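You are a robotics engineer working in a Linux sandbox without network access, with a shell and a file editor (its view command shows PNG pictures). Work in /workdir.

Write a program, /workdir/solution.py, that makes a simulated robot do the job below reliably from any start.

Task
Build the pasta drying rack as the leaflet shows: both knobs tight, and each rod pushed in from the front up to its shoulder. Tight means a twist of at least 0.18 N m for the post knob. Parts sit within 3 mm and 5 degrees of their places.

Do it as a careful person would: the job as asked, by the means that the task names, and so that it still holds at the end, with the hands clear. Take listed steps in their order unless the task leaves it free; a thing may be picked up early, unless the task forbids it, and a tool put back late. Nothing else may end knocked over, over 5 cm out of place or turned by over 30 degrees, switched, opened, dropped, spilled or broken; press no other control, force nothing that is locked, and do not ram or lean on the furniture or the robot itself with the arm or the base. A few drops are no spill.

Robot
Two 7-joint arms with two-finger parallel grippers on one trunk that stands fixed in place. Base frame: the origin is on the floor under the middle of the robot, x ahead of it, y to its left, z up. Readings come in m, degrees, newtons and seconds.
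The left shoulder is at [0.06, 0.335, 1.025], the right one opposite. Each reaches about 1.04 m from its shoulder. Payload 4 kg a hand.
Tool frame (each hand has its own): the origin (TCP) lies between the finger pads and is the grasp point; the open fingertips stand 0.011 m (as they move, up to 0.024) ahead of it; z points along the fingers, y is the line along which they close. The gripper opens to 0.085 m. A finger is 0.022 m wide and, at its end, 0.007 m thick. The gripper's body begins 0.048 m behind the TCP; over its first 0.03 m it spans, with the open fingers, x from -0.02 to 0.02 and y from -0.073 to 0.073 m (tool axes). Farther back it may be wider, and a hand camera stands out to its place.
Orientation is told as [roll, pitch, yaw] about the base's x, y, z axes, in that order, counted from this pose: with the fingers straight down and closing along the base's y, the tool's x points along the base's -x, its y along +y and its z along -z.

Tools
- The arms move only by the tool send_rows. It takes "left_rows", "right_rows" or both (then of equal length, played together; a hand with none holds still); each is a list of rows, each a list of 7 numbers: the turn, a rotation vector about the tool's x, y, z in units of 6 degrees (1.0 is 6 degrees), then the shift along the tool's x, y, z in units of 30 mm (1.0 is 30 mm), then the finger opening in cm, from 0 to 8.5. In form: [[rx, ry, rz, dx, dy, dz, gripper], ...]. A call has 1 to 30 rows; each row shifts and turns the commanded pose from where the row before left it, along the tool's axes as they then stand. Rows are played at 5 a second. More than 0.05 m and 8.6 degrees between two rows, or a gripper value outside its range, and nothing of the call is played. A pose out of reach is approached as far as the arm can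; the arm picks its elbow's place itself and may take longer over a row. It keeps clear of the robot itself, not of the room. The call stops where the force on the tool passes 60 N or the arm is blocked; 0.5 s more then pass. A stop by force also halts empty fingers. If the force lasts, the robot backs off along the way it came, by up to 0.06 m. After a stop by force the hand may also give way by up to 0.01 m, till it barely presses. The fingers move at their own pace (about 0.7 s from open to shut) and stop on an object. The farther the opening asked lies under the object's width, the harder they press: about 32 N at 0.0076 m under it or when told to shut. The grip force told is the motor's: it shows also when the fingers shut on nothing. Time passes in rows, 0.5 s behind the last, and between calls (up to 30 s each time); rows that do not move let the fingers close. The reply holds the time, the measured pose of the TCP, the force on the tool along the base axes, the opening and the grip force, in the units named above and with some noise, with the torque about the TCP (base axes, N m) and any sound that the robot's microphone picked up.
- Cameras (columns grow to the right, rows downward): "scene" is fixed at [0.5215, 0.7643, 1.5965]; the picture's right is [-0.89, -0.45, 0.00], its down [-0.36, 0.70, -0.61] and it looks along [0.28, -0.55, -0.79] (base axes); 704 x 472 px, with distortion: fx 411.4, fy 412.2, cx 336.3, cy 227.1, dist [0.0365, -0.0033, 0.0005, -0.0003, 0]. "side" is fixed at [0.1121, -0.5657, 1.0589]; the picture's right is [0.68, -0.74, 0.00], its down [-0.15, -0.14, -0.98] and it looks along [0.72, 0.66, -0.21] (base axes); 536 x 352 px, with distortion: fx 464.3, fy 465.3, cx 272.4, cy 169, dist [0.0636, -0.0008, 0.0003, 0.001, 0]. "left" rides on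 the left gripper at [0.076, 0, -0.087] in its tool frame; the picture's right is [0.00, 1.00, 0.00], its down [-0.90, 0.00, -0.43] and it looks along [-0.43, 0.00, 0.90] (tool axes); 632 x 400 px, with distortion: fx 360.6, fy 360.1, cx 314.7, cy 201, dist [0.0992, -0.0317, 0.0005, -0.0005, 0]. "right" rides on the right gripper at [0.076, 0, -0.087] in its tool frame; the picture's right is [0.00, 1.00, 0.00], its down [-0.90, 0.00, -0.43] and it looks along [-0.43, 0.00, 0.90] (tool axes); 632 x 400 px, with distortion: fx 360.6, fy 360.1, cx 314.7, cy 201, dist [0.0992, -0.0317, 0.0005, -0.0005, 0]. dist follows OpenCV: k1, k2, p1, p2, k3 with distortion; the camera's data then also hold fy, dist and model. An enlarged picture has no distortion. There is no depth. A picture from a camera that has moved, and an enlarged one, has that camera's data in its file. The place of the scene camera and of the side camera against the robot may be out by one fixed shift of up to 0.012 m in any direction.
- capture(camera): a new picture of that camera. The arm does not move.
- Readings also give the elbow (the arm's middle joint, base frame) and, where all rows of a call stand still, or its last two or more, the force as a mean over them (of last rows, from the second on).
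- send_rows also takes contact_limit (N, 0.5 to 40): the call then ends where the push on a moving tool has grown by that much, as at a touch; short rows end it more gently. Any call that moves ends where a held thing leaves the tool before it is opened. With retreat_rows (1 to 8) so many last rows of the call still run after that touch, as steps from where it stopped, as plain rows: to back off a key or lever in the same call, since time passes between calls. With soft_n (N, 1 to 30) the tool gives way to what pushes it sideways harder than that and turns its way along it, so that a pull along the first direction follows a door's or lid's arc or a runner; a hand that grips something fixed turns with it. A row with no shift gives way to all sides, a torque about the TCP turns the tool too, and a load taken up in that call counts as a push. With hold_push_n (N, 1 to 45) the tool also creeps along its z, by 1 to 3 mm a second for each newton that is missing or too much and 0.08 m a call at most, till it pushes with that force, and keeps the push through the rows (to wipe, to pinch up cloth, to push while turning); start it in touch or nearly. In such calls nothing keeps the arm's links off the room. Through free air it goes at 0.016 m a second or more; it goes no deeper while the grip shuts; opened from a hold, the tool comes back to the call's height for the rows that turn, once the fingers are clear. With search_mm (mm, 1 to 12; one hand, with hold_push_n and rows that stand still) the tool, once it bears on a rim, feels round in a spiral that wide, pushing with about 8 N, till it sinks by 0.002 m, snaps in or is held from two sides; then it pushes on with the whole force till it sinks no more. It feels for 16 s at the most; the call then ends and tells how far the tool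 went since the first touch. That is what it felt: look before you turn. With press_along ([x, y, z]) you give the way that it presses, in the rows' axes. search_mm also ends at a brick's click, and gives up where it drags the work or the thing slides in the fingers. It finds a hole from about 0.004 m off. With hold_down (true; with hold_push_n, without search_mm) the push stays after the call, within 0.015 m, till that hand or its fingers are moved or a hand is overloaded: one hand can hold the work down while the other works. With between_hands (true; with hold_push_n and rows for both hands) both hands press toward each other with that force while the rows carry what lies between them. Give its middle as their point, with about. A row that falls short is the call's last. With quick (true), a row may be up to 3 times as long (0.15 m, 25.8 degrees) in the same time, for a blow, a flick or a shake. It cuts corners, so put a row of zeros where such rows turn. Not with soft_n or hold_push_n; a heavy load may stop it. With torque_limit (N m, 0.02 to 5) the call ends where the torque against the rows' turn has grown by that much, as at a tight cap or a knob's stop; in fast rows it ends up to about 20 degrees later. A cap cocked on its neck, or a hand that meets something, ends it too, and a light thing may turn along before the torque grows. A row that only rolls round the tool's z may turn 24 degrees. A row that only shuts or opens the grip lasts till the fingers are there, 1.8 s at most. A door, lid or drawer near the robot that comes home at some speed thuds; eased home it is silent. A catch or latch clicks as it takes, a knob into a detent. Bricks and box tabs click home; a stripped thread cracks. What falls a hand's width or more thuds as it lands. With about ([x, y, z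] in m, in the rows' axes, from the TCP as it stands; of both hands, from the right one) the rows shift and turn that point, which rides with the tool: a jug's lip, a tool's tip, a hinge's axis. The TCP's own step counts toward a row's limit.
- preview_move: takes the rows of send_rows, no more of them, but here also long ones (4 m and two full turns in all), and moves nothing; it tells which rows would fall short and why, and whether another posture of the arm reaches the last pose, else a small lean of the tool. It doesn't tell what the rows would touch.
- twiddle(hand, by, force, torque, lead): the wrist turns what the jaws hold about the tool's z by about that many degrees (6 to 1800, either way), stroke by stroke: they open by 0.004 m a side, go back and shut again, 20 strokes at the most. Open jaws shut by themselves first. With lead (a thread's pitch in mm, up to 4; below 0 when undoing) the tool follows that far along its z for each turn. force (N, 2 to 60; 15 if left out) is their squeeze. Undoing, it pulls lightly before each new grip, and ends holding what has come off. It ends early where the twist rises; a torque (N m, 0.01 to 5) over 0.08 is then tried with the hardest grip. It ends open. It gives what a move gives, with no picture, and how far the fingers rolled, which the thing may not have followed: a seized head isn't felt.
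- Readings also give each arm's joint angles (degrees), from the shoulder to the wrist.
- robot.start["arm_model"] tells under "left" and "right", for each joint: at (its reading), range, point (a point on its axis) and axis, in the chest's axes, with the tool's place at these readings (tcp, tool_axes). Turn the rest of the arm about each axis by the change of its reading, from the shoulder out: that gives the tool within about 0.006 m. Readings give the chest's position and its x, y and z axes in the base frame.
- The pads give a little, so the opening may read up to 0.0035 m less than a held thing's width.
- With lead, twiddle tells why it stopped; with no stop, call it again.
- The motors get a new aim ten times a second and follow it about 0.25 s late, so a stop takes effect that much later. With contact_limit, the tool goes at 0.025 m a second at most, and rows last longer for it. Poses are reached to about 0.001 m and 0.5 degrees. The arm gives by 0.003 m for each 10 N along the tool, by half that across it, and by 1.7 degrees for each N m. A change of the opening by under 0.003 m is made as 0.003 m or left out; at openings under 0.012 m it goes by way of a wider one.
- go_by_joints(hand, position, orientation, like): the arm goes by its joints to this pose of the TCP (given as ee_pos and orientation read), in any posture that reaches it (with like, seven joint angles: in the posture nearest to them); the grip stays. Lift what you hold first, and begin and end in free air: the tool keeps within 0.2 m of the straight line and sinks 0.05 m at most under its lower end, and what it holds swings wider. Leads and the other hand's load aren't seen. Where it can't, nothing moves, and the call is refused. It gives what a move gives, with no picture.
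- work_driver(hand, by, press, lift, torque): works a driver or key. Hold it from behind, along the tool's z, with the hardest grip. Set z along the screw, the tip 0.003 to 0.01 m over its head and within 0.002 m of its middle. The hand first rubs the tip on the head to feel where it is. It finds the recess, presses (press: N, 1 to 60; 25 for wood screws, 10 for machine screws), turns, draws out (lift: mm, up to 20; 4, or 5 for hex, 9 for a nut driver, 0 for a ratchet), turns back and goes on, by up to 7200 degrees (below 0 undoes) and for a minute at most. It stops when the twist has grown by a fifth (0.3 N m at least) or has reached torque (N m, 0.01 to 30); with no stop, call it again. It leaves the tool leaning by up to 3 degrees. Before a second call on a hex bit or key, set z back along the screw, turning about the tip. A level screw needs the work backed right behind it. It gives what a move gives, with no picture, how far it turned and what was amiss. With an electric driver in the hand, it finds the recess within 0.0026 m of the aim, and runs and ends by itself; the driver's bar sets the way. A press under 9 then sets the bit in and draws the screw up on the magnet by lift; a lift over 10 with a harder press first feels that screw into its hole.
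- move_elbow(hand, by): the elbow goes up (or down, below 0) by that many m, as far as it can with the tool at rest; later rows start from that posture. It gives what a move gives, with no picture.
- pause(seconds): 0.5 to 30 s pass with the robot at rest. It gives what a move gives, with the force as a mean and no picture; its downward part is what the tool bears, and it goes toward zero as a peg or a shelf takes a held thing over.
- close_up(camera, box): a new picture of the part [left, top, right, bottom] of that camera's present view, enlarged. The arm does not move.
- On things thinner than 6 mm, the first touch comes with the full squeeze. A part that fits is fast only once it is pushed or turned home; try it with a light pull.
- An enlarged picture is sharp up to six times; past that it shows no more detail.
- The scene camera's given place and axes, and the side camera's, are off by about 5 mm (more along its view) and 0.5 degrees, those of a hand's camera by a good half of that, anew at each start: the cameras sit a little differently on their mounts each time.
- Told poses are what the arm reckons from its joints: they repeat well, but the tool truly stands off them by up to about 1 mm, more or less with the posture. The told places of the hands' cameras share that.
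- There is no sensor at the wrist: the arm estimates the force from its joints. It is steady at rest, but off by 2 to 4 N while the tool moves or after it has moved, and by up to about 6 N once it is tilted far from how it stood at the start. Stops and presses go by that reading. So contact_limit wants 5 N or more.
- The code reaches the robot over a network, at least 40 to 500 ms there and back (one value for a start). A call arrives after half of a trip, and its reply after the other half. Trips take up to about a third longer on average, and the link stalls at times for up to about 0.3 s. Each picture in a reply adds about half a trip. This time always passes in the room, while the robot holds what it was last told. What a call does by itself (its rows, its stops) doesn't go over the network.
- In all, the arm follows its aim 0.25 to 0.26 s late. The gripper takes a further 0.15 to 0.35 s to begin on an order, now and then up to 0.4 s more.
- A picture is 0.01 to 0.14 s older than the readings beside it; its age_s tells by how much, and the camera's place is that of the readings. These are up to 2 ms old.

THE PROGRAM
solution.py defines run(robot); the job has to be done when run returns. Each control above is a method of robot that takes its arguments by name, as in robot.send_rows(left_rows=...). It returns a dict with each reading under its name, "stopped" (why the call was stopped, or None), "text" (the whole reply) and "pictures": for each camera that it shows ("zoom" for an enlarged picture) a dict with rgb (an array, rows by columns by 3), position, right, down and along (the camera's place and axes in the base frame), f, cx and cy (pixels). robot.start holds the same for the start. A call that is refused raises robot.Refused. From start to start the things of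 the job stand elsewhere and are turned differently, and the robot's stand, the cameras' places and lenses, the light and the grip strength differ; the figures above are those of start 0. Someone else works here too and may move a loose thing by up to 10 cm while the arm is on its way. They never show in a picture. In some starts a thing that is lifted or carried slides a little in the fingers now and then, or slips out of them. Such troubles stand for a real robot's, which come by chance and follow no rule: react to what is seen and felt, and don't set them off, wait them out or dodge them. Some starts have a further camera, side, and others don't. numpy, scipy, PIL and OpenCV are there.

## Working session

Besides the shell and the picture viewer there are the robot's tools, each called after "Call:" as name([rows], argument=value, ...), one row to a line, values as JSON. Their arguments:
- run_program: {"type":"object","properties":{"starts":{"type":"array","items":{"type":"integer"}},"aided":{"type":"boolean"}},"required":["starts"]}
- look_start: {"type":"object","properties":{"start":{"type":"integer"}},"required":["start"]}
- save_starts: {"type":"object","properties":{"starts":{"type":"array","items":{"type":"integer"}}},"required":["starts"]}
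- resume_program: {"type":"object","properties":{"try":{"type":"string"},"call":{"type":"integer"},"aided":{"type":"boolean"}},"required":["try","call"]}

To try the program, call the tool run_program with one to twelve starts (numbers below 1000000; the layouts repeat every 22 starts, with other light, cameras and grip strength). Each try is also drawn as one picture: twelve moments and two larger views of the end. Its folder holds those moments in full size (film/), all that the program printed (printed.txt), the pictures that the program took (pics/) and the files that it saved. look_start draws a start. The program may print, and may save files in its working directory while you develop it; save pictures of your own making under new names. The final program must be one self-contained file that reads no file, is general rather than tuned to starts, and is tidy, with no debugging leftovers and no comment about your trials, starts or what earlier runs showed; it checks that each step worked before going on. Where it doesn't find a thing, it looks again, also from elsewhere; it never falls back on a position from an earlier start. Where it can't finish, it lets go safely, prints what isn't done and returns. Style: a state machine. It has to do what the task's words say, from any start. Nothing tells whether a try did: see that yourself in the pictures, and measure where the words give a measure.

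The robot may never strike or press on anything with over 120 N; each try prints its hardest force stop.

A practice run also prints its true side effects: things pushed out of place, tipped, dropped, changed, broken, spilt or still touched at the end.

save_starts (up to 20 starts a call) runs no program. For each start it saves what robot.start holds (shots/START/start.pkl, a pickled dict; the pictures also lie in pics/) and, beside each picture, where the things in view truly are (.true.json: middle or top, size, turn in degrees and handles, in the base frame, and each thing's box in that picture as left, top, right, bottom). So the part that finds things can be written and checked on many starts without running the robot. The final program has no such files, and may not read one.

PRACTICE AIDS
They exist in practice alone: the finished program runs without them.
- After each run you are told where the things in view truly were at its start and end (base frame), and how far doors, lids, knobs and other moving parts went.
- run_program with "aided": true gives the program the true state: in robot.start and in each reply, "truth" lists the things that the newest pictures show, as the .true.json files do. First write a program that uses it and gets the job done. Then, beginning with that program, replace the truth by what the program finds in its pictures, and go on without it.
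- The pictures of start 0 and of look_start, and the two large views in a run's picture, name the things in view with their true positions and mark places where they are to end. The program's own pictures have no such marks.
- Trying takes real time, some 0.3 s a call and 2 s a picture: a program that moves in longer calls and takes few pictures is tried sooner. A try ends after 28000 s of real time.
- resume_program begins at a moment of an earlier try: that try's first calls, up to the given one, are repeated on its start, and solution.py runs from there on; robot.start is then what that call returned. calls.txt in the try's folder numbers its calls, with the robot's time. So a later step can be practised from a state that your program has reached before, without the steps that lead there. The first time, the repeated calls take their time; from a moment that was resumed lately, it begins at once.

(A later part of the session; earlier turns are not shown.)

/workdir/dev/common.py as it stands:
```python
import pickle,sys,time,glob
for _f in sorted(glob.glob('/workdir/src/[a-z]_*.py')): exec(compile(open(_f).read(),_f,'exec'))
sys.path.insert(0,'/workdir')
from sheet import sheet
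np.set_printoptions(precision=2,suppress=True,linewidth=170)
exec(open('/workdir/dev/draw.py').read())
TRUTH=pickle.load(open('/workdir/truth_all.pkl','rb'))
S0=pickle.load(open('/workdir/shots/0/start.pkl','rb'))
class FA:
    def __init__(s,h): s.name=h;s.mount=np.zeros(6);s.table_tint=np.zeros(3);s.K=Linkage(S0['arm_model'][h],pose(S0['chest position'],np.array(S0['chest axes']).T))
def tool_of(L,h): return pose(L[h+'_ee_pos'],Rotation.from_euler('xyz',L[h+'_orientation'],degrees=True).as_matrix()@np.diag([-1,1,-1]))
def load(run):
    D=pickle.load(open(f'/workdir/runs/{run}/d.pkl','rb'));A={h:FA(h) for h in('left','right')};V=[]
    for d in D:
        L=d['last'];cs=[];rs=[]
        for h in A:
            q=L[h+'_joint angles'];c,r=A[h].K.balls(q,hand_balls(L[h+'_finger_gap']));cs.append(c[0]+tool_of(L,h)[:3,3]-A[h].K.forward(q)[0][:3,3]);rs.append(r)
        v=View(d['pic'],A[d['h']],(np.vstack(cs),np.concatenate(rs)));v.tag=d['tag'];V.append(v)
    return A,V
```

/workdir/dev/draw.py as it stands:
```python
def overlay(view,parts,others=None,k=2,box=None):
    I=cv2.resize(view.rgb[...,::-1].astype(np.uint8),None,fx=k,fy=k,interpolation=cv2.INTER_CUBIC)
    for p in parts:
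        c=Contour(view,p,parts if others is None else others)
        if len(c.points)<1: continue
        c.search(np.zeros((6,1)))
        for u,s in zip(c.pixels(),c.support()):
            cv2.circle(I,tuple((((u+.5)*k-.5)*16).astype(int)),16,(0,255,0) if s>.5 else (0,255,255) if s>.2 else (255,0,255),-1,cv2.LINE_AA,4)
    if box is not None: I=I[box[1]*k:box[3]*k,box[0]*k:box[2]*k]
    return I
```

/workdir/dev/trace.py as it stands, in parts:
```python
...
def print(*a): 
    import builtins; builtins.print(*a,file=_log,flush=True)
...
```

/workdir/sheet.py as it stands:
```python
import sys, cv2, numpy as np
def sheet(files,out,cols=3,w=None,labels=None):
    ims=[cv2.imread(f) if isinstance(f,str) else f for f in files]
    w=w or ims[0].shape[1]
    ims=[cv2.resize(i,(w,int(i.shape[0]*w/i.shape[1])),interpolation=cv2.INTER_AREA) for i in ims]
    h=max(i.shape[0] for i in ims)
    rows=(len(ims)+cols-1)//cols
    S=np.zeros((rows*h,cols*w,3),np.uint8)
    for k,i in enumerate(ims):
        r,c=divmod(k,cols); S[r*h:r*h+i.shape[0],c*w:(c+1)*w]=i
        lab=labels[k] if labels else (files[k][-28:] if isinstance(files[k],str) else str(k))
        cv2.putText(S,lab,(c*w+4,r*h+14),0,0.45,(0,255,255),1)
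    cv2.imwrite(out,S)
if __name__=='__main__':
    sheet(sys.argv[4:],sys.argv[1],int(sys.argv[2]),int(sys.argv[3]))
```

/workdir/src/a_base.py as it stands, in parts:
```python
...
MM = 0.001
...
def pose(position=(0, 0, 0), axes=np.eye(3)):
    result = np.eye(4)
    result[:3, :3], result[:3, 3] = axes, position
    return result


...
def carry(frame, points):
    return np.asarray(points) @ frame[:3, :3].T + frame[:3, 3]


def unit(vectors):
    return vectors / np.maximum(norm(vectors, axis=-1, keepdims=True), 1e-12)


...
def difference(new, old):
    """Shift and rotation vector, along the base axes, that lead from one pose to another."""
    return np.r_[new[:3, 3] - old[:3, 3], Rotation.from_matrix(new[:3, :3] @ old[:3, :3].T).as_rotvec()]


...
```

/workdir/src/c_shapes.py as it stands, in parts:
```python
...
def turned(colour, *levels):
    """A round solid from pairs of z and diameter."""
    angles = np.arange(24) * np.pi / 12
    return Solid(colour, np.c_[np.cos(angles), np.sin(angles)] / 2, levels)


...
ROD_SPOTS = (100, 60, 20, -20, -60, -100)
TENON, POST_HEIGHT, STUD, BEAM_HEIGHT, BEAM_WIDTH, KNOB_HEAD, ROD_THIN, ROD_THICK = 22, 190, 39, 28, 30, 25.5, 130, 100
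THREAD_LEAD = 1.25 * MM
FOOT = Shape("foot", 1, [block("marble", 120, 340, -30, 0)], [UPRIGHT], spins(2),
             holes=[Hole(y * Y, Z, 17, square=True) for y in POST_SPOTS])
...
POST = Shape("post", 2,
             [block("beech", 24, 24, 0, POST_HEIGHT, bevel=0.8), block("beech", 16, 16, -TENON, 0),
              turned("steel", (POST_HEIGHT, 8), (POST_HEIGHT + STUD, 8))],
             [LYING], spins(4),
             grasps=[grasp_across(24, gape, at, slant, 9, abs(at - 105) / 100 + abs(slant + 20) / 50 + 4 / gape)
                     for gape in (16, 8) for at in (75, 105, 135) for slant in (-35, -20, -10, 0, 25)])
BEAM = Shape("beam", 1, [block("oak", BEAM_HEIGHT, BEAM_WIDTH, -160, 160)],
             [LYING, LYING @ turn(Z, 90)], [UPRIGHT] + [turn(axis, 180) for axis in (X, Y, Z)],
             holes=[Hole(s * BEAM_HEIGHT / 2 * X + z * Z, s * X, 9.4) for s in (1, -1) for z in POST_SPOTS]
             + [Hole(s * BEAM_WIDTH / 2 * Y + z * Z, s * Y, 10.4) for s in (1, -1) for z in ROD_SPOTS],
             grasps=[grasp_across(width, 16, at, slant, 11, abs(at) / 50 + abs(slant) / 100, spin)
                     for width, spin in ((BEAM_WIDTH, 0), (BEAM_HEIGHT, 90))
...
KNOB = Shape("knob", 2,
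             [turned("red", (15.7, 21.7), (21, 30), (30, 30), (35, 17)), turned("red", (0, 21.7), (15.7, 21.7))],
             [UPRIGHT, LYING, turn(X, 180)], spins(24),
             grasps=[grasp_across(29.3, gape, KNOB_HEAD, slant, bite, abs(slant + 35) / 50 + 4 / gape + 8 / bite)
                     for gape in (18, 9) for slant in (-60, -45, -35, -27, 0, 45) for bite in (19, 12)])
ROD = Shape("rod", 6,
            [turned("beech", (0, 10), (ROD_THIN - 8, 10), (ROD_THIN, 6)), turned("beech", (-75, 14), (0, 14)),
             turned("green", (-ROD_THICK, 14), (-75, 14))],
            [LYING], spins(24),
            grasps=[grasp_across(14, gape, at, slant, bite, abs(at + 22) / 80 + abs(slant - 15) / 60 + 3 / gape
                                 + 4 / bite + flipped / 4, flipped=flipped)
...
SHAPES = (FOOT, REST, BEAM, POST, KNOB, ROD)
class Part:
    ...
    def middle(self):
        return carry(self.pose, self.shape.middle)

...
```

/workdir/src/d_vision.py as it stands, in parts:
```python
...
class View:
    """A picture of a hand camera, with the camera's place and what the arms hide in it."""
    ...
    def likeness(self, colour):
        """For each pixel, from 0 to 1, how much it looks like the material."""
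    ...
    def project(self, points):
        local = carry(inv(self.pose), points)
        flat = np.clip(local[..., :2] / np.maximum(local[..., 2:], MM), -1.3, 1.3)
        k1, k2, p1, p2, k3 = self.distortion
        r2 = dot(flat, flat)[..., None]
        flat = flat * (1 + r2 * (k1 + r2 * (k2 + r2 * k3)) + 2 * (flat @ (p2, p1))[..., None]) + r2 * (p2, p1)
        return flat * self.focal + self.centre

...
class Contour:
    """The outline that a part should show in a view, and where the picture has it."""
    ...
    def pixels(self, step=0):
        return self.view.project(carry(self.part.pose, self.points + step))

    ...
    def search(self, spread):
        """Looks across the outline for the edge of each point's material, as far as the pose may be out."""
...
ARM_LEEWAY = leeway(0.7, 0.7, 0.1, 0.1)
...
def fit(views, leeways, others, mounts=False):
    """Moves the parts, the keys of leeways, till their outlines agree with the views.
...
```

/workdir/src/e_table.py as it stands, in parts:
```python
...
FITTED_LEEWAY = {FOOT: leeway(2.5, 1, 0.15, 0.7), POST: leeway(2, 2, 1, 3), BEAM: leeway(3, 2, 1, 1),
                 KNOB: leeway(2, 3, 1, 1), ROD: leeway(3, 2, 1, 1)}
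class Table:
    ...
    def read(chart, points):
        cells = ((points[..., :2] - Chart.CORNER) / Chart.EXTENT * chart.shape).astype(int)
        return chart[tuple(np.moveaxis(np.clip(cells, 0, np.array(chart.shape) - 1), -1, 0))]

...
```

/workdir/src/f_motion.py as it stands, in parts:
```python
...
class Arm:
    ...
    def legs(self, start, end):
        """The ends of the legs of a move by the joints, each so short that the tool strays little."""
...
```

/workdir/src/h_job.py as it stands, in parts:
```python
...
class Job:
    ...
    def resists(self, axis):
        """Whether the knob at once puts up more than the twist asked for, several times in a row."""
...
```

```bash
cd /workdir && grep -n -v '^    \(fit\|load\|begin\|gap\|take\)' runs/026_start8/log.txt | sed -n '/#50 call/,$p' | grep -v '== \(bring\|line_up\|insert\|verify\)' | cut -c1-170 | head -110
```

```text
97:    glance [10.2  1.1  0.6]
98:left knob: the knob is not over the stud
99:[1068s cpu 23] #53 call 567 == recover left knob
104:    REFUSED gaps [78.4 63. ] 54 [ 50.  55. -10. 112. -40. -88.  15.] [ 68.  66.  -0.  78. -77. -88.  85.]
108:    glance [9.4 0.3 0.8]
109:    screwed (720,) False [ 33.3  41.9   5.1  56.7  26.4  72.7 -75.2]
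112:[1156s cpu 27] #58 call 610 == tighten left knob
114:    screwed (900,) False [ 33.7  40.8   6.   59.3  25.4  70.8 -76.2]
117:[1250s cpu 28] #60 call 647 == tighten left knob
119:    screwed (900,) False [ 32.9  35.6   7.   69.8  23.   58.2 -62.3]
122:[1349s cpu 28] #62 call 692 == tighten left knob
124:    resists False
125:    resists True
126:    resists False
127:    resists False
128:    screwed (900,) False [ 35.3  41.1   9.5  59.7  22.9  69.9 -75.3]
131:[1503s cpu 29] #64 call 761 == tighten left knob
133:    resists True
134:    resists False
135:    resists True
136:    resists False
137:    screwed (900,) False [ 36.3  41.6  11.8  59.1  21.3  70.  -74.1]
140:[1660s cpu 30] #66 call 838 == tighten left knob
142:    resists True
143:    resists True
144:    screwed (900,) True [-15.7  52.7 -55.9  54.7  16.5  72.   57.5]
147:    home left knob True [2.4 0.9 0.3]
148:[1762s cpu 30] #68 call 895 == pick rod 1
158:    REFUSED gaps [77.4 86.8] 48 [ -6.  27. -22. 115.  75. -36. -38.] [-13.  75. -28. 117.  65. -85.  20.]
162:    glance [110.7   0.8   0.2]
164:    glance [80.7  4.7  1.3]
166:    glance [25.   8.5  5.4]
169:    home rod 1 True [0.4 0.9 2.2]
170:[1844s cpu 34] #73 call 944 == pick rod 2
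183:    glance [116.1   0.6   0.6]
185:    glance [77.4  0.9  0.2]
187:    glance [29.2  1.1  0.9]
190:    home rod 2 False [-2.3  0.8  2.9]
192:    home rod 2 True [-1.9  0.8  3.1]
193:[1936s cpu 39] #78 call 999 == pick rod 3
206:    glance [117.5   4.1   0.1]
208:    glance [79.6  1.4  0.7]
210:    glance [29.5  1.9  0.5]
213:    home rod 3 True [-0.5  1.1  3.7]
214:[1989s cpu 42] #83 call 1038 == pick rod 4
227:    glance [112.1   1.7   0.3]
229:    glance [73.4  1.6  0.5]
231:    glance [24.2  3.8  0.4]
234:    home rod 4 True [-1.3  1.2  2.9]
235:[2050s cpu 49] #88 call 1080 == pick rod 5
248:    glance [112.5   1.6   0.7]
250:    glance [76.   1.8  0.8]
252:    glance [26.3  1.   0.9]
255:    home rod 5 False [-2.6  1.6  2.4]
257:    home rod 5 False [-2.4  0.7  2.5]
258:rod 5: the rod does not sit in its place
259:[2125s cpu 53] #93 call 1131 == recover rod 5
262:[2152s cpu 56] #94 call 1149 == pick rod 5
275:    glance [113.5   0.4   0.2]
277:    glance [81.4  0.4  0.2]
279:    glance [30.3  5.2  2.5]
282:    home rod 5 False [-4.   0.5  1.9]
284:    home rod 5 False [-4.   0.3  0.5]
285:rod 5: the rod does not sit in its place
286:[2248s cpu 60] #99 call 1200 == recover rod 5
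289:[2275s cpu 62] #100 call 1218 == pick rod 5
296:[2299s cpu 63] #102 call 1227 == regrasp rod 5
298:[2310s cpu 63] #103 call 1231 == pick rod 5
301:[2315s cpu 63] #104 call 1235 == pick rod 5
304:[2317s cpu 64] #105 call 1237 == pick rod 5
317:    glance [112.7   0.9   0.5]
319:    glance [76.1  1.7  0.4]
321:    glance [25.1  0.4  0.5]
324:    home rod 5 False [-0.7  3.7  8.8]
326:    home rod 5 False [-0.8  1.9  5.9]
327:rod 5: the rod does not sit in its place
328:[2392s cpu 68] #110 call 1288 == recover rod 5
331:[2417s cpu 70] #111 call 1306 == pick rod 5
336:rod 5: the rod has slipped out of the right hand
337:[2439s cpu 70] #112 call 1314 == recover rod 5
339:    adopted [('foot', array([611.1, -24.4, 755.9]))]
340:    adopted []
341:    adopted []
342:    adopted []
343:    adopted []
344:    adopted []
345:    adopted []
347:[2541s cpu 142] #113 call 1356 == pick rod 5
357:    REFUSED gaps [184.7 -44.9] -45 [ 11.  22.   1.  91. -29.  31.  32.] [ 47.  34.   6.  98. -55.  -9.  43.]
358:    REFUSED gaps [-1.5  7.3] -78 [ 45.  29.  13.  82. -62.  -9.  37.] [ 79.  40.  20.  80. -95. -50.  49.]
359:    REFUSED gaps [185.1 -41.9] -42 [ 11.  20.   2.  91. -31.  31.  22.] [ 47.  31.   6.  98. -57.  -9.  21.]
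362:    ! right send_rows ['stopped in row 5 (right hand): the force on the tool changed by as much as was asked; the commanded pose now l'] [-2.4, 2.4, 1.5]
363:rod 5: the rod has met something
364:[2682s cpu 179] #117 call 1396 == recover rod 5
369:    REFUSED gaps [ 61.7 -62.5] -62 [-32.  24. -23. 100. -68.  89. 123.] [ 42.  37.  -5. 106. -89.  -0.  71.]
370:    REFUSED gaps [ 61.7 -62.5] -65 [-32.  24. -23. 100. -68.  89. 123.] [ 37.  32. -11. 107. -85.  -1.  97.]
371:    REFUSED gaps [139.4 -55.8] -56 [ -8.  34. -28.  78. -80.  45.  69.] [ 34.  46.  -8.  78. -97.  -2.  45.]
377:    REFUSED gaps [345.2 -37.5] -38 [-24.  10.  -3.  84.  -5.  71.  23.] [ 42.  25.  -0.  99.  36.  81. -43.]
388:    ! right send_rows ['stopped in row 3 (right hand): the force on the tool changed by as much as was asked; the commanded pose now l'] [-2.0, 0.5, 2.5]
394:    ! left go_by_joints ['stops so far: 1, the hardest at 67 N', 'stopped (left hand): the force on the tool passed its limit at 67 N (the readings are from after the
395:    posture off left [ 49.  42.  17. 106.  76.   3. -80.] [-21. -10.  -1.  12.  -2. -31.  25.]
396:rod 5: the left arm was stopped on its way: stopped (left hand): the force on the tool passed its limit at 67 N (the readings are from after the stop); the commanded 
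397:[2893s cpu 292] #128 call 1466 == recover rod 5
398:    ! left send_rows ['stops so far: 1, the hardest at 67 N'] [-0.1, -0.2, -1.3]
400:    ! left go_by_joints ['stops so far: 1, the hardest at 67 N'] [0.2, -0.9, 0.3]
401:    ! left go_by_joints ['stops so far: 1, the hardest at 67 N'] [-1.3, 2.3, -0.9]
402:    ! left go_by_joints ['stops so far: 1, the hardest at 67 N'] [1.2, 2.3, 0.8]
403:rod 5: the right arm finds no free way
404:[2905s cpu 296] #129 call 1470 == recover rod 5
407:    ! right go_by_joints ['stops so far: 1, the hardest at 67 N'] [0.9, -0.1, 0.5]
```

```bash
cd /workdir && sed -n '148,169p;262,276p;331,362p' runs/026_start8/log.txt | cut -c1-175; python3 sheet.py v/k1.png 1 1264 runs/026_start8/fit8.jpg runs/026_start8/fit24.jpg
```

```text
[1762s cpu 30] #68 call 895 == pick rod 1
    begin left cost 0.26 idx 0 [ 57.  58. -12.  52.  31.  64. -75.] [ 481.6 -234.4  854.1]
    fit37 foot 0.47/7.0 | rod rest 0.78/2.8 | rod 0.82/5.1 | rod 0.90/5.0 | rod 0.83/1.7 | rod 0.82/1.2 | rod 0.82/2.5
    take left cost 1.04 at [ 16.1   0.  -27.9] z [-9.4  0.   3.4] open 27
    gap 0.0135 24.7
    load38 0.86 [-2.9  0.6 -0.5] [-0.1 -0.5  0.1]
[1796s cpu 32] #69 call 910 == bring rod 1
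    begin left cost 0.19 idx 23 [ 25.  10.   0. 113. -11.  34. -15.] [467.4 112.1 990.1]
[1803s cpu 32] #70 call 912 == line_up rod 1
    load39 0.78 [ 3.4 -0.2 -1.4] [ 0.   0.4 -0. ]
    REFUSED gaps [77.4 86.8] 48 [ -6.  27. -22. 115.  75. -36. -38.] [-13.  75. -28. 117.  65. -85.  20.]
    fit40 rod 0.83 [-2.5  0.5 -0.6] [0.  0.1 0.2] | beam 0.91 [ 0.3 -1.4 -0.5] [-0.   0.4  0. ]
[1826s cpu 33] #71 call 926 == insert rod 1
    fit41 rod 0.84 [ 0.8  0.2 -1.1] [0.  0.2 0.1] | beam 0.88 [-0.2 -0.3 -0.7] [-0.1  0.1  0.1]
    glance [110.7   0.8   0.2]
    fit42 rod 0.73 [ 0.4  0.9 -0.6] [ 0.  -0.1  0.1] | beam 0.77 [ 1.7 -1.5  1.5] [-0.3  1.2  0.4]
    glance [80.7  4.7  1.3]
    fit43 rod 0.67 [ 8.1 -1.1 -0.3] [ 0.   0.1 -0.3] | beam 0.78 [ 4.   3.2 -4.1] [-0.5 -5.3 -0.1]
    glance [25.   8.5  5.4]
[1844s cpu 34] #72 call 942 == verify rod 1
    fit44 rod 0.83 [ 4.2 -0.3  0.6] [-0.1 -2.6  0.1] | beam 0.89 [0.8 1.2 0.2] [ 0.1 -0.4 -0. ]
    home rod 1 True [0.4 0.9 2.2]
[2152s cpu 56] #94 call 1149 == pick rod 5
    begin left cost 0.03 idx 21 [ 12.  27. -20.  85. -14.  36. -19.] [ 598.2  -21.3 1045. ]
    fit81 foot 0.90/0.1 | rod rest 0.69/1.5 | rod 0.84/1.9 | rod 0.90/2.7
    take left cost 0.88 at [ 16.1   0.  -27.9] z [-9.4  0.   3.4] open 27
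    gap 0.014 24.7
    load82 0.88 [-4.   0.4  1.5] [ 0.  -1.6 -0.1]
[2174s cpu 56] #95 call 1158 == bring rod 5
    begin left cost 0.21 idx 23 [ 46.  19.  -0. 100.   7.  35. -49.] [453.3 -47.1 989.8]
[2177s cpu 56] #96 call 1159 == line_up rod 5
    load83 0.89 [ 2.7 -0.5 -1.7] [ 0.  -0.7 -0.1]
    fit84 rod 0.80 [-1.5  0.2  1. ] [ 0.1 -0.2 -0.3] | beam 0.89 [-0.2 -0.9  0. ] [-0.2  0.2 -0. ]
[2196s cpu 58] #97 call 1170 == insert rod 5
    fit85 rod 0.86 [-0.3 -0.   0.2] [0.1 0.1 0.1] | beam 0.86 [ 0.9 -0.  -0.1] [0.1 0.3 0.1]
    glance [113.5   0.4   0.2]
    fit86 rod 0.81 [-0.4  0.  -0.1] [0.1 0.3 0. ] | beam 0.84 [ 1.3 -0.1  0. ] [0.1 0.3 0.1]
[2417s cpu 70] #111 call 1306 == pick rod 5
    begin right cost 0.23 idx 2 [-16.  21. -25. 107. -57.  33.  27.] [ 589.1 -124.6 1031.8]
    fit107 foot 0.88/0.3 | rod 0.84/1.8
    take right cost 1.18 at [ 16.1   0.  -27.9] z [-9.4  0.   3.4] open 27
    gap 0.014 24.8
rod 5: the rod has slipped out of the right hand
[2439s cpu 70] #112 call 1314 == recover rod 5
    fit108 foot 0.08 [-8.4 -1.7 -0.9] [ 0.1 -0.2 -0.3] | rod rest 0.83 [ 0.1  0.1 -1.7] [-0.2 -0.2 -0. ] | rod 0.89 [0.1 0.2 0.1] [ 0.1 -0.1  0. ]
    adopted [('foot', array([611.1, -24.4, 755.9]))]
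    adopted []
    adopted []
    adopted []
    adopted []
    adopted []
    adopted []
    fit109 rod rest 0.79 [ 0.2 -0.7 -2.6] [ 2.1 -0.3  0.1] | rod 0.90 [ 0.1 -0.7 -0.3] [-0.  0. -0.] | foot 0.69 [-0.   0.1 -0.3] [ 0.   0.2 -0. ]
[2541s cpu 142] #113 call 1356 == pick rod 5
    begin right cost 0.13 idx 0 [-7. 56. -0. 59. 17. 78. 51.] [ 623.3 -492.6  842.9]
    fit110 rod rest 0.81 [-1.1  1.   0. ] [-0.  -0.  -0.1] | rod 0.88 [-0.2  0.7  0.3] [ 0.2 -0.1 -0. ] | foot 0.00 [0. 0. 0.] [0. 0. 0.]
    take right cost 1.91 at [ 21.1   0.  -29.7] z [-9.4  0.   3.4] open 27
    gap 0.014 24.6
    load111 0.78 [-1.5  0.4  1.3] [ 0.1 -0.4  0.4]
[2587s cpu 142] #114 call 1365 == bring rod 5
    begin right cost 0.90 idx 0 [ 33.  18. -28.  97.  27.  65.  94.] [ 384.5  -24.2 1008.1]
[2595s cpu 142] #115 call 1368 == line_up rod 5
    load112 0.82 [0.  0.1 0.2] [-0.  -0.4 -0.1]
    REFUSED gaps [184.7 -44.9] -45 [ 11.  22.   1.  91. -29.  31.  32.] [ 47.  34.   6.  98. -55.  -9.  43.]
    REFUSED gaps [-1.5  7.3] -78 [ 45.  29.  13.  82. -62.  -9.  37.] [ 79.  40.  20.  80. -95. -50.  49.]
    REFUSED gaps [185.1 -41.9] -42 [ 11.  20.   2.  91. -31.  31.  22.] [ 47.  31.   6.  98. -57.  -9.  21.]
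    fit113 rod 0.79 [-0.3  0.4  2. ] [-0.5 -1.8  0.1] | beam 0.64 [ 1.9  0.8 -0.9] [-0.5  0.  -0.1]
[2674s cpu 179] #116 call 1391 == insert rod 5
    ! right send_rows ['stopped in row 5 (right hand): the force on the tool changed by as much as was asked; the commanded pose now l'] [-2.4, 2.4, 1.5]
```

View /workdir/v/k1.png

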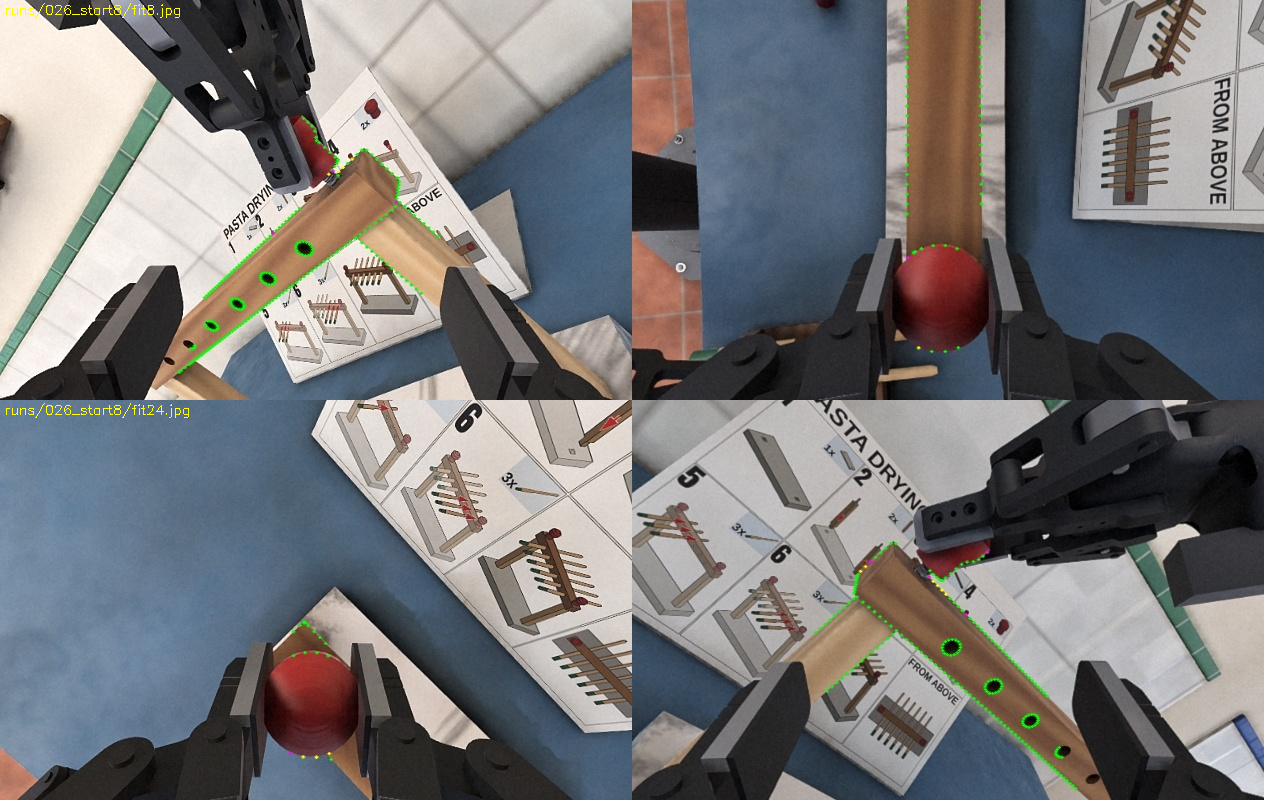

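```bash
cd /workdir
sed -n '279,284p;321,326p' runs/026_start8/log.txt | cut -c1-150; python3 sheet.py v/k2.png 1 1264 runs/026_start8/fit43.jpg runs/026_start8/fit88.jpg runs/026_start8/fit89.jpg
python3 - <<'E'
import pickle,numpy as np
f=open('/workdir/runs/026_start8/legs.pkl','rb');R=[]
while True:
    try:R.append(pickle.load(f))
    except EOFError:break
print([(round(r['g'].min()*1e3),int(r['ok'])) for r in sorted(R,key=lambda r:r['g'].min()) if r['g'].min()<.08])
E
```

```text
    glance [30.3  5.2  2.5]
[2214s cpu 59] #98 call 1186 == verify rod 5
    fit88 rod 0.83 [ 3.4 -1.4  0.4] [-0.2 -2.5 -0.2] | beam 0.87 [1.4 0.6 0.4] [ 0.2 -0.5  0.1]
    home rod 5 False [-4.   0.5  1.9]
    fit89 rod 0.86 [0.4 0.6 0.1] [-1.  -0.1  0. ] | beam 0.78 [ 0.2 -0.  -0.3] [-0.2 -1.6  0.1]
    home rod 5 False [-4.   0.3  0.5]
    glance [25.1  0.4  0.5]
[2369s cpu 67] #109 call 1275 == verify rod 5
    fit103 rod 0.88 [ 3.2 -0.4 -0.1] [-0.2 -2.   0.1] | beam 0.75 [-0.8 -2.4 -0.7] [0.8 6.9 0. ]
    home rod 5 False [-0.7  3.7  8.8]
    fit104 rod 0.86 [1.7 0.1 0.9] [-0.7 -0.1  0. ] | beam 0.84 [1.7 3.5 0.5] [-0.3 -3.   0.1]
    home rod 5 False [-0.8  1.9  5.9]
[(-78, 0), (-65, 0), (-62, 0), (-56, 0), (-45, 0), (-42, 0), (-38, 0), (-5, 1), (-3, 1), (-1, 1), (21, 1), (23, 1), (25, 1), (28, 0), (28, 1), (30, 1), (30, 1), (30, 1), (31, 1), (32, 1), (33, 1), (33, 1), (34, 1), (34, 1), (34, 0), (35, 1), (36, 0), (36, 1), (38, 1), (38, 1), (38, 1), (38, 1), (38, 1), (40, 1), (41, 1), (42, 1), (43, 1), (43, 1), (44, 1), (44, 1), (44, 1), (44, 1), (46, 1), (48, 0), (52, 1), (53, 1), (54, 0), (59, 1), (59, 1), (60, 1), (60, 1), (61, 1), (61, 1), (62, 1), (62, 1), (62, 1), (63, 1), (64, 1), (67, 1), (67, 1), (68, 1), (69, 1), (72, 1), (72, 1), (73, 1), (74, 1), (74, 1), (75, 1), (77, 1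), (77, 1), (77, 1), (77, 1), (77, 1), (78, 1), (78, 1), (78, 1), (79, 1)]
```

View /workdir/v/k2.png

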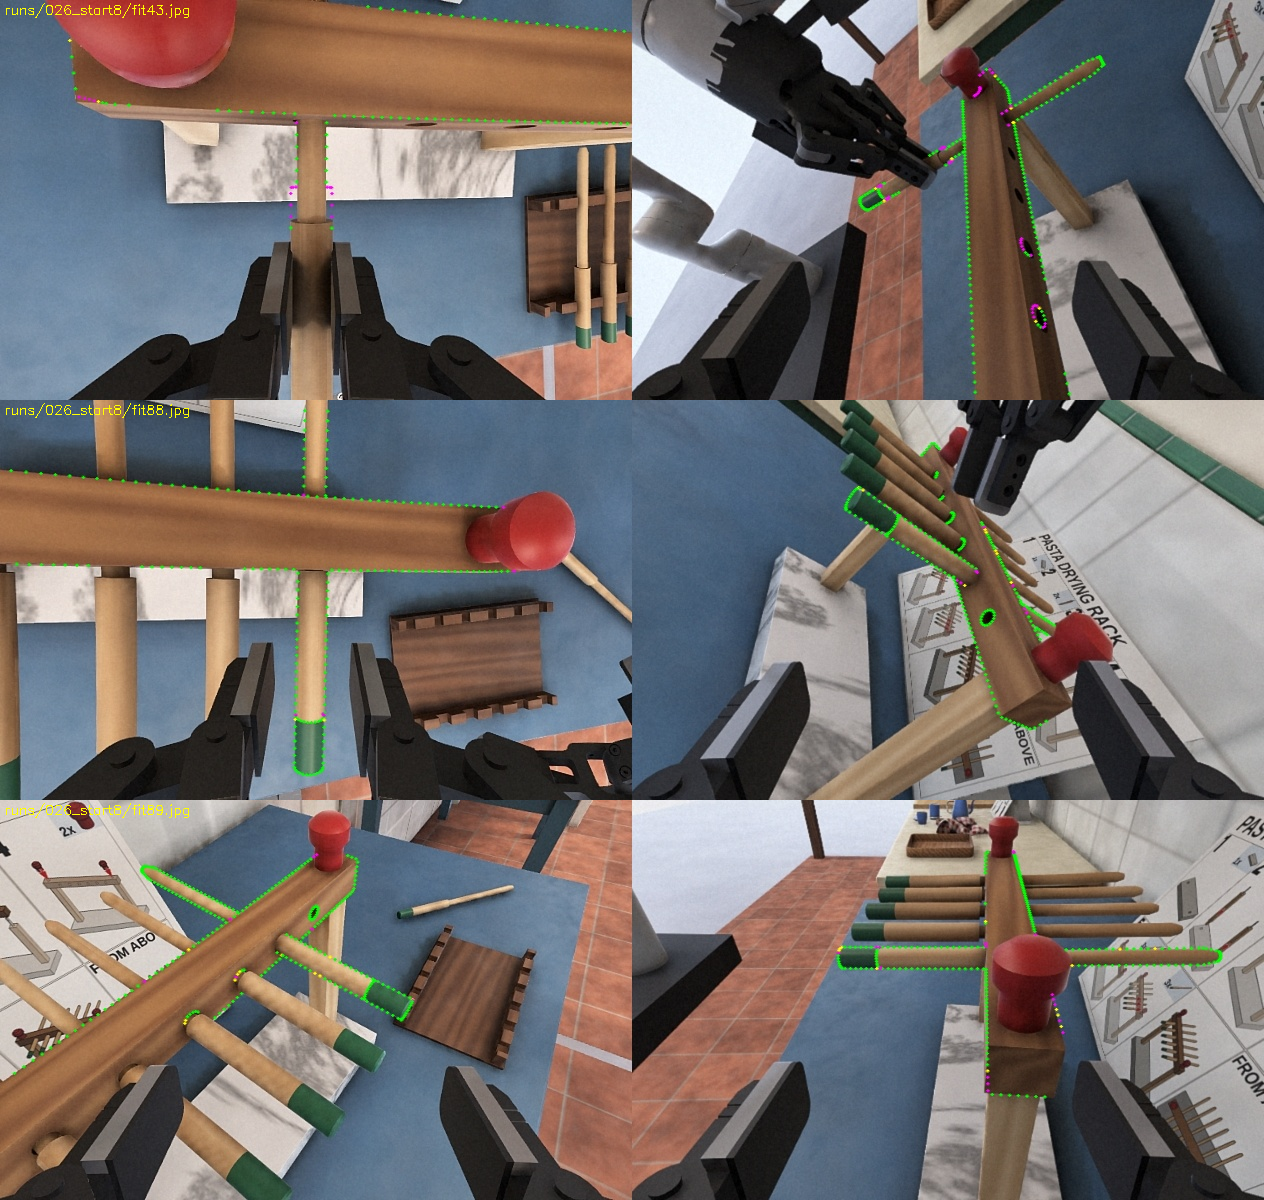

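```bash
cd /workdir && cat >> dev/common.py <<'E'
class _U(pickle.Unpickler):
    def persistent_load(s,i):
        if i=='robot': return None
        if i.startswith('class '): return globals()[i[6:]]
        return next(x for x in SHAPES if x.name==i)
def loadfit(run,n):
    vs,lee,b,others=_U(open(f'/workdir/runs/{run}/fit{n}.pkl','rb')).load();V=[]
    for pic,mount,tint,rng in vs:
        a=FA('left');a.mount=mount;a.table_tint=tint
        v=View(pic,a,(pic['position'][None]+pic['along']*50,np.array([0.01])));v.arm_range=rng.astype('f4');V.append(v)
    after={p:p.pose for p in b}
    for p in b: p.pose=b[p]
    return V,lee,after,others
def loadjob(run,n):
    name,job=_U(open(f'/workdir/runs/{run}/s{n}.pkl','rb')).load()
    job.table.inside,job.table.room=[m.astype(float) for m in pickle.load(open(f'/workdir/runs/{run}/maps.pkl','rb'))]
    return job
def rectify(v,frame,z0,z1,w=14,k=6):
    eye=carry(inv(frame),v.pose[:3,3]);side=unit(np.cross(Z,eye))
    zs=np.arange(z0*k,z1*k)/k*MM;ws=np.arange(-w*k,w*k)/k*MM
    P=zs[None,:,None]*Z+ws[:,None,None]*side
    I=cv2.remap(v.rgb,v.project(carry(frame,P)).astype('f4'),None,cv2.INTER_CUBIC).clip(0,255)[...,::-1].astype('u1').copy()
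    for z in range(z0,z1):
        if z%5==0: cv2.line(I,((z-z0)*k,0),((z-z0)*k,22 if z%10==0 else 10),(0,0,255) if z else (0,255,255),1)
    return I
E
cat > dev/t3.py <<'E'
exec(open('/workdir/dev/common.py').read())
rows=[]
for n in (89,104,86):
    V,lee,after,others=loadfit('026_start8',n)
    rod=[p for p in lee if p.shape is ROD][0];fit(V,lee,others)
    for v in V: rows.append(rectify(v,rod.pose,-110,140,k=5))
cv2.imwrite('v/r1.png',np.vstack(rows))
E
python3 dev/t3.py; python3 -c "
import json;d=json.load(open('shots/8/pics/'+sorted(__import__('os').listdir('shots/8/pics'))[-1]));print(str(d)[:100])
import glob
for f in glob.glob('shots/8/pics/*scene*.true.json'):
    seen=set()
    for t in json.load(open(f)):
        if t['name'] not in seen: seen.add(t['name']);print({k:v for k,v in t.items() if k not in ('box',)})
"
```

```text
{'time_s': 0.0, 'things': [{'name': 'pasta rack foot', 'centre': [0.67, -0.011, 0.755], 'size': [0.3Traceback (most recent call last):
  File "<string>", line 7, in <module>
    if t['name'] not in seen: seen.add(t['name']);print({k:v for k,v in t.items() if k not in ('box',)})
       ~^^^^^^^^
TypeError: string indices must be integers, not 'str'
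```

View /workdir/v/r1.png

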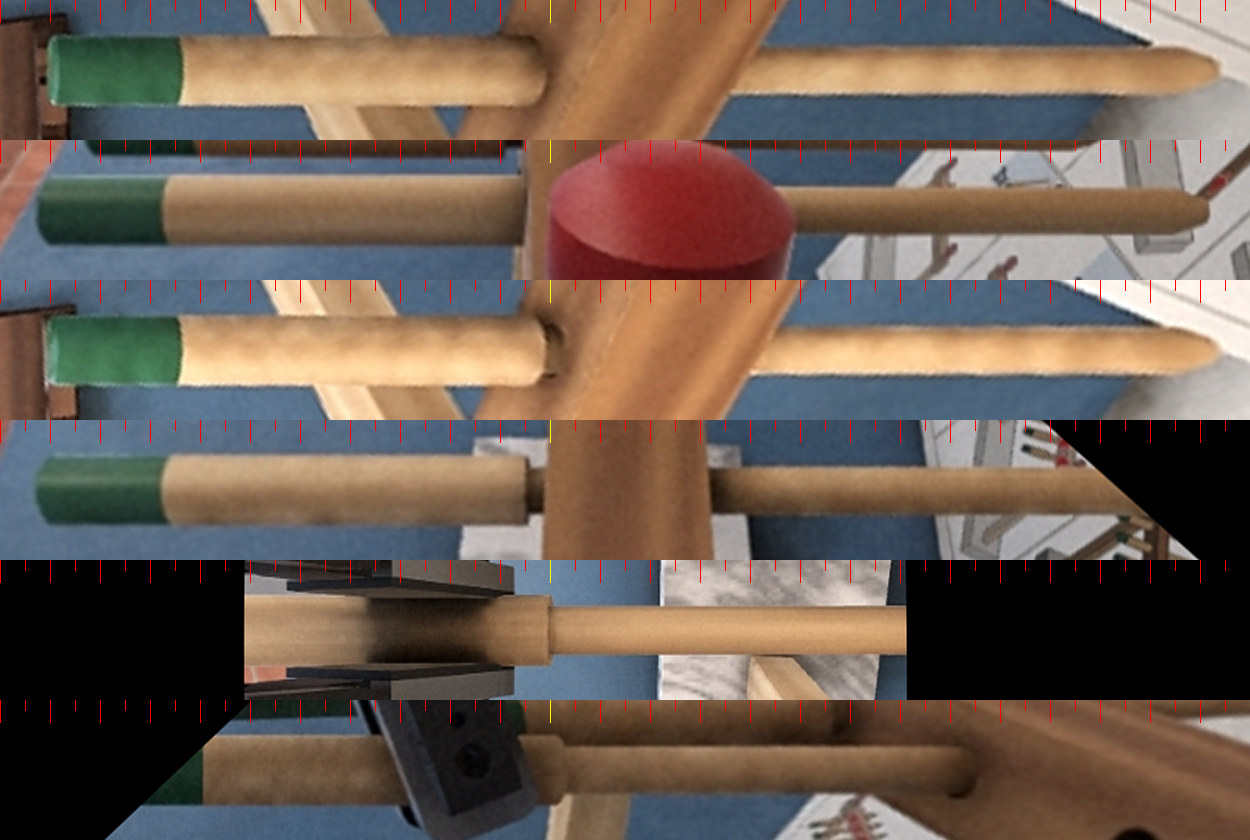

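```bash
cd /workdir && python3 -c "
import json,glob,collections
C=collections.defaultdict(collections.Counter)
for f in glob.glob('shots/*/pics/*scene*.true.json'):
    for t in json.load(open(f))['things']: C[t['name']][tuple(t['size'])]+=1
for k,v in C.items(): print(k,dict(v))
"
python3 - <<'E'
s=open('/workdir/src/c_shapes.py').read()
s=s.replace("25.5, 130, 100","25.5, 136, 96").replace("(ROD_THIN - 8, 10), (ROD_THIN, 6)), turned(\"beech\", (-75, 14), (0, 14))","(ROD_THIN - 10, 10), (ROD_THIN, 6)), turned(\"beech\", (-71, 14), (0, 14))").replace("(-ROD_THICK, 14), (-75, 14)","(-ROD_THICK, 14), (-71, 14)")
open('/workdir/src/c_shapes.py','w').write(s)
E
cat > dev/t3.py <<'E'
exec(open('/workdir/dev/common.py').read())
import re
for n in (37,40,42,43,44,88,89,103,104):
    V,lee,after,others=loadfit('026_start8',n)
    for p in others:
        if p.shape is ROD and n>44 and n!=88 and n!=103: p.pose=p.pose@pose(-4.5*MM*Z)
    b={p:p.pose for p in lee};r=fit(V,lee,others)
    print(n,[(p.shape.name,round(r[p],2),(difference(p.pose,b[p])*([1e3]*3+[57]*3)).round(1).tolist()) for p in lee if r[p]>0][:3])
rows=[]
for run,n,sh,z0,z1,w,k in (('026_start8',17,KNOB,-10,45,20,7),('026_start8',89,KNOB,-10,45,20,7)):
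    V,lee,after,others=loadfit(run,n)
    P=min([p for p in others if p.shape is sh and p.fitted],key=lambda p:p.middle[1]);lee={p:FITTED_LEEWAY[p.shape] for p in others if p.shape is BEAM or p is P};fit(V,lee,others)
    for v in V: rows.append(rectify(v,P.pose,z0,z1,w,k))
A=np.hstack(rows[:1]+rows[2:]);rows=[]
for run,n in (('020_start8',4),('020_start8',10)):
    V,lee,after,others=loadfit(run,n)
    lee={p:np.diag(l) for p,l in lee.items()};fit(V,lee,others)
    P=[p for p in lee if p.shape is POST][0]
    for v in V[:2]: rows.append(rectify(v,P.pose,*((-28,27) if n==4 else (180,235)),20,7))
B=np.hstack(rows[:1]+rows[2:])
cv2.imwrite('v/r2.png',np.vstack([A,B]))
E
python3 dev/t3.py
```

```text
pasta rack foot {(0.34, 0.12, 0.03): 47}
rack post {(0.024, 0.024, 0.251): 94}
cross beam {(0.32, 0.03, 0.028): 47}
drying rod {(0.014, 0.23, 0.014): 282}
post knob {(0.03, 0.029, 0.035): 94}
rod rest {(0.21, 0.14, 0.025): 45}
leaflet {(0.42, 0.193, 0.265): 1}
37 [('foot', np.float64(0.52), [8.5, 2.9, 0.5, -0.1, -0.0, 0.8]), ('rod rest', np.float64(0.78), [1.2, 0.3, 2.9, -0.6, -1.0, 0.1]), ('rod', np.float64(0.83), [-4.6, -1.6, -1.0, 0.0, 0.1, -0.1])]
40 [('rod', np.float64(0.86), [-2.6, 0.4, -0.5, 0.0, 0.1, 0.2]), ('beam', np.float64(0.91), [0.4, -1.3, -0.6, -0.0, 0.3, 0.0])]
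42 [('rod', np.float64(0.82), [-0.8, 0.5, -0.8, 0.0, -0.1, 0.1]), ('beam', np.float64(0.83), [2.3, -0.5, -0.5, -0.2, 0.2, 0.1])]
43 [('rod', np.float64(0.73), [2.3, -0.2, -0.9, 0.0, -0.1, -0.5]), ('beam', np.float64(0.77), [3.9, 3.5, -4.0, -0.4, -5.4, -0.1])]
44 [('rod', np.float64(0.85), [-0.8, 0.7, -1.5, -0.1, -2.6, 0.2]), ('beam', np.float64(0.89), [1.0, 2.2, -0.4, -0.0, -0.2, 0.0])]
88 [('rod', np.float64(0.83), [-0.4, -1.0, -0.4, -0.2, -2.5, -0.2]), ('beam', np.float64(0.86), [1.5, 0.6, 0.5, 0.2, -0.6, 0.1])]
89 [('rod', np.float64(0.86), [0.8, 1.1, -0.9, -0.7, -0.0, 0.0]), ('beam', np.float64(0.75), [1.2, -0.0, -1.6, -0.4, -1.9, -0.1])]
103 [('rod', np.float64(0.86), [-0.6, -0.7, -1.0, -0.2, -1.9, 0.1]), ('beam', np.float64(0.73), [-0.6, -2.9, -0.4, 0.7, 7.1, 0.0])]
104 [('rod', np.float64(0.88), [2.3, -0.2, 0.2, -0.5, -0.0, 0.0]), ('beam', np.float64(0.83), [2.0, 3.8, 0.4, -0.4, -3.1, -0.0])]
```

View /workdir/v/r2.png

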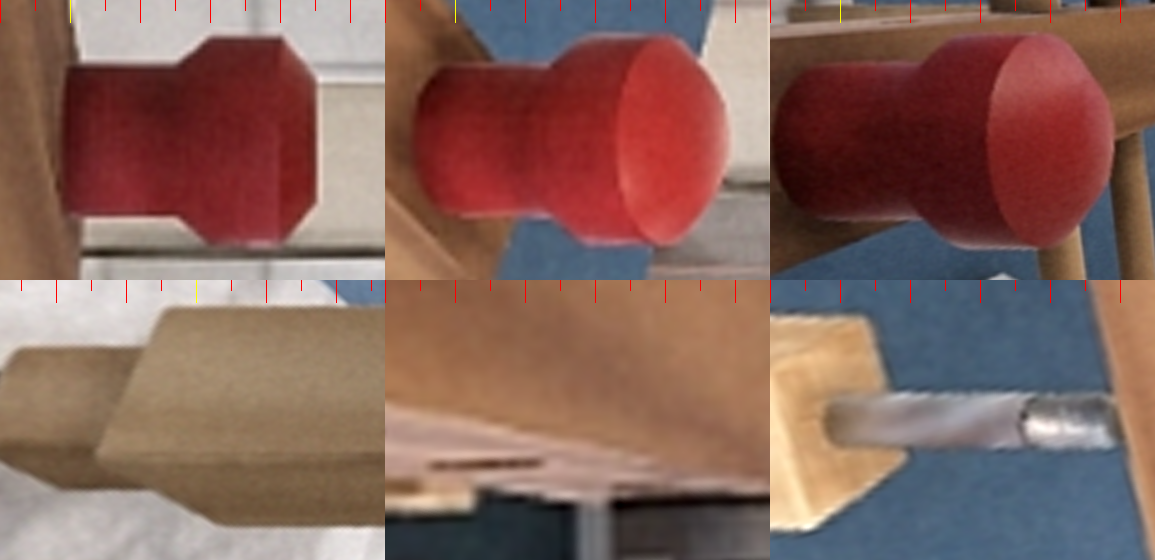

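```bash
cd /workdir && sed -i 's/25.5, 136, 96/25.5, 135, 95/; s/(-71, 14)/(-70, 14)/g' src/c_shapes.py && cat > dev/t3.py <<'E'
exec(open('/workdir/dev/common.py').read())
rows=[]
for n,k,sh in ((43,0,BEAM),(43,1,BEAM),(103,0,BEAM),(103,1,BEAM),(37,0,FOOT),(89,1,BEAM)):
    V,lee,after,others=loadfit('026_start8',n);v=V[k]
    p=[p for p in lee if p.shape is sh][0]
    c=Contour(v,p,others);c.search(np.c_[lee[p],ARM_LEEWAY])
    L=v.likeness(sh.solids[0].colour)[...,None]
    I=(v.rgb[...,::-1]*(0.45+0.55*L)+60*L).clip(0,255).astype('u1').copy()
    for a,b,q in zip(c.pixels(),c.found,c.quality):
        cv2.line(I,tuple(a.round().astype(int)),tuple(b.round().astype(int)),(0,255,0) if q>.2 else (255,0,255),1);cv2.circle(I,tuple(a.round().astype(int)),1,(0,0,255),-1)
    rows.append(I)
cv2.imwrite('v/r3.png',np.vstack([np.hstack(rows[i:i+2]) for i in (0,2,4)]))
E
python3 dev/t3.py
```

```text
(no output)
```

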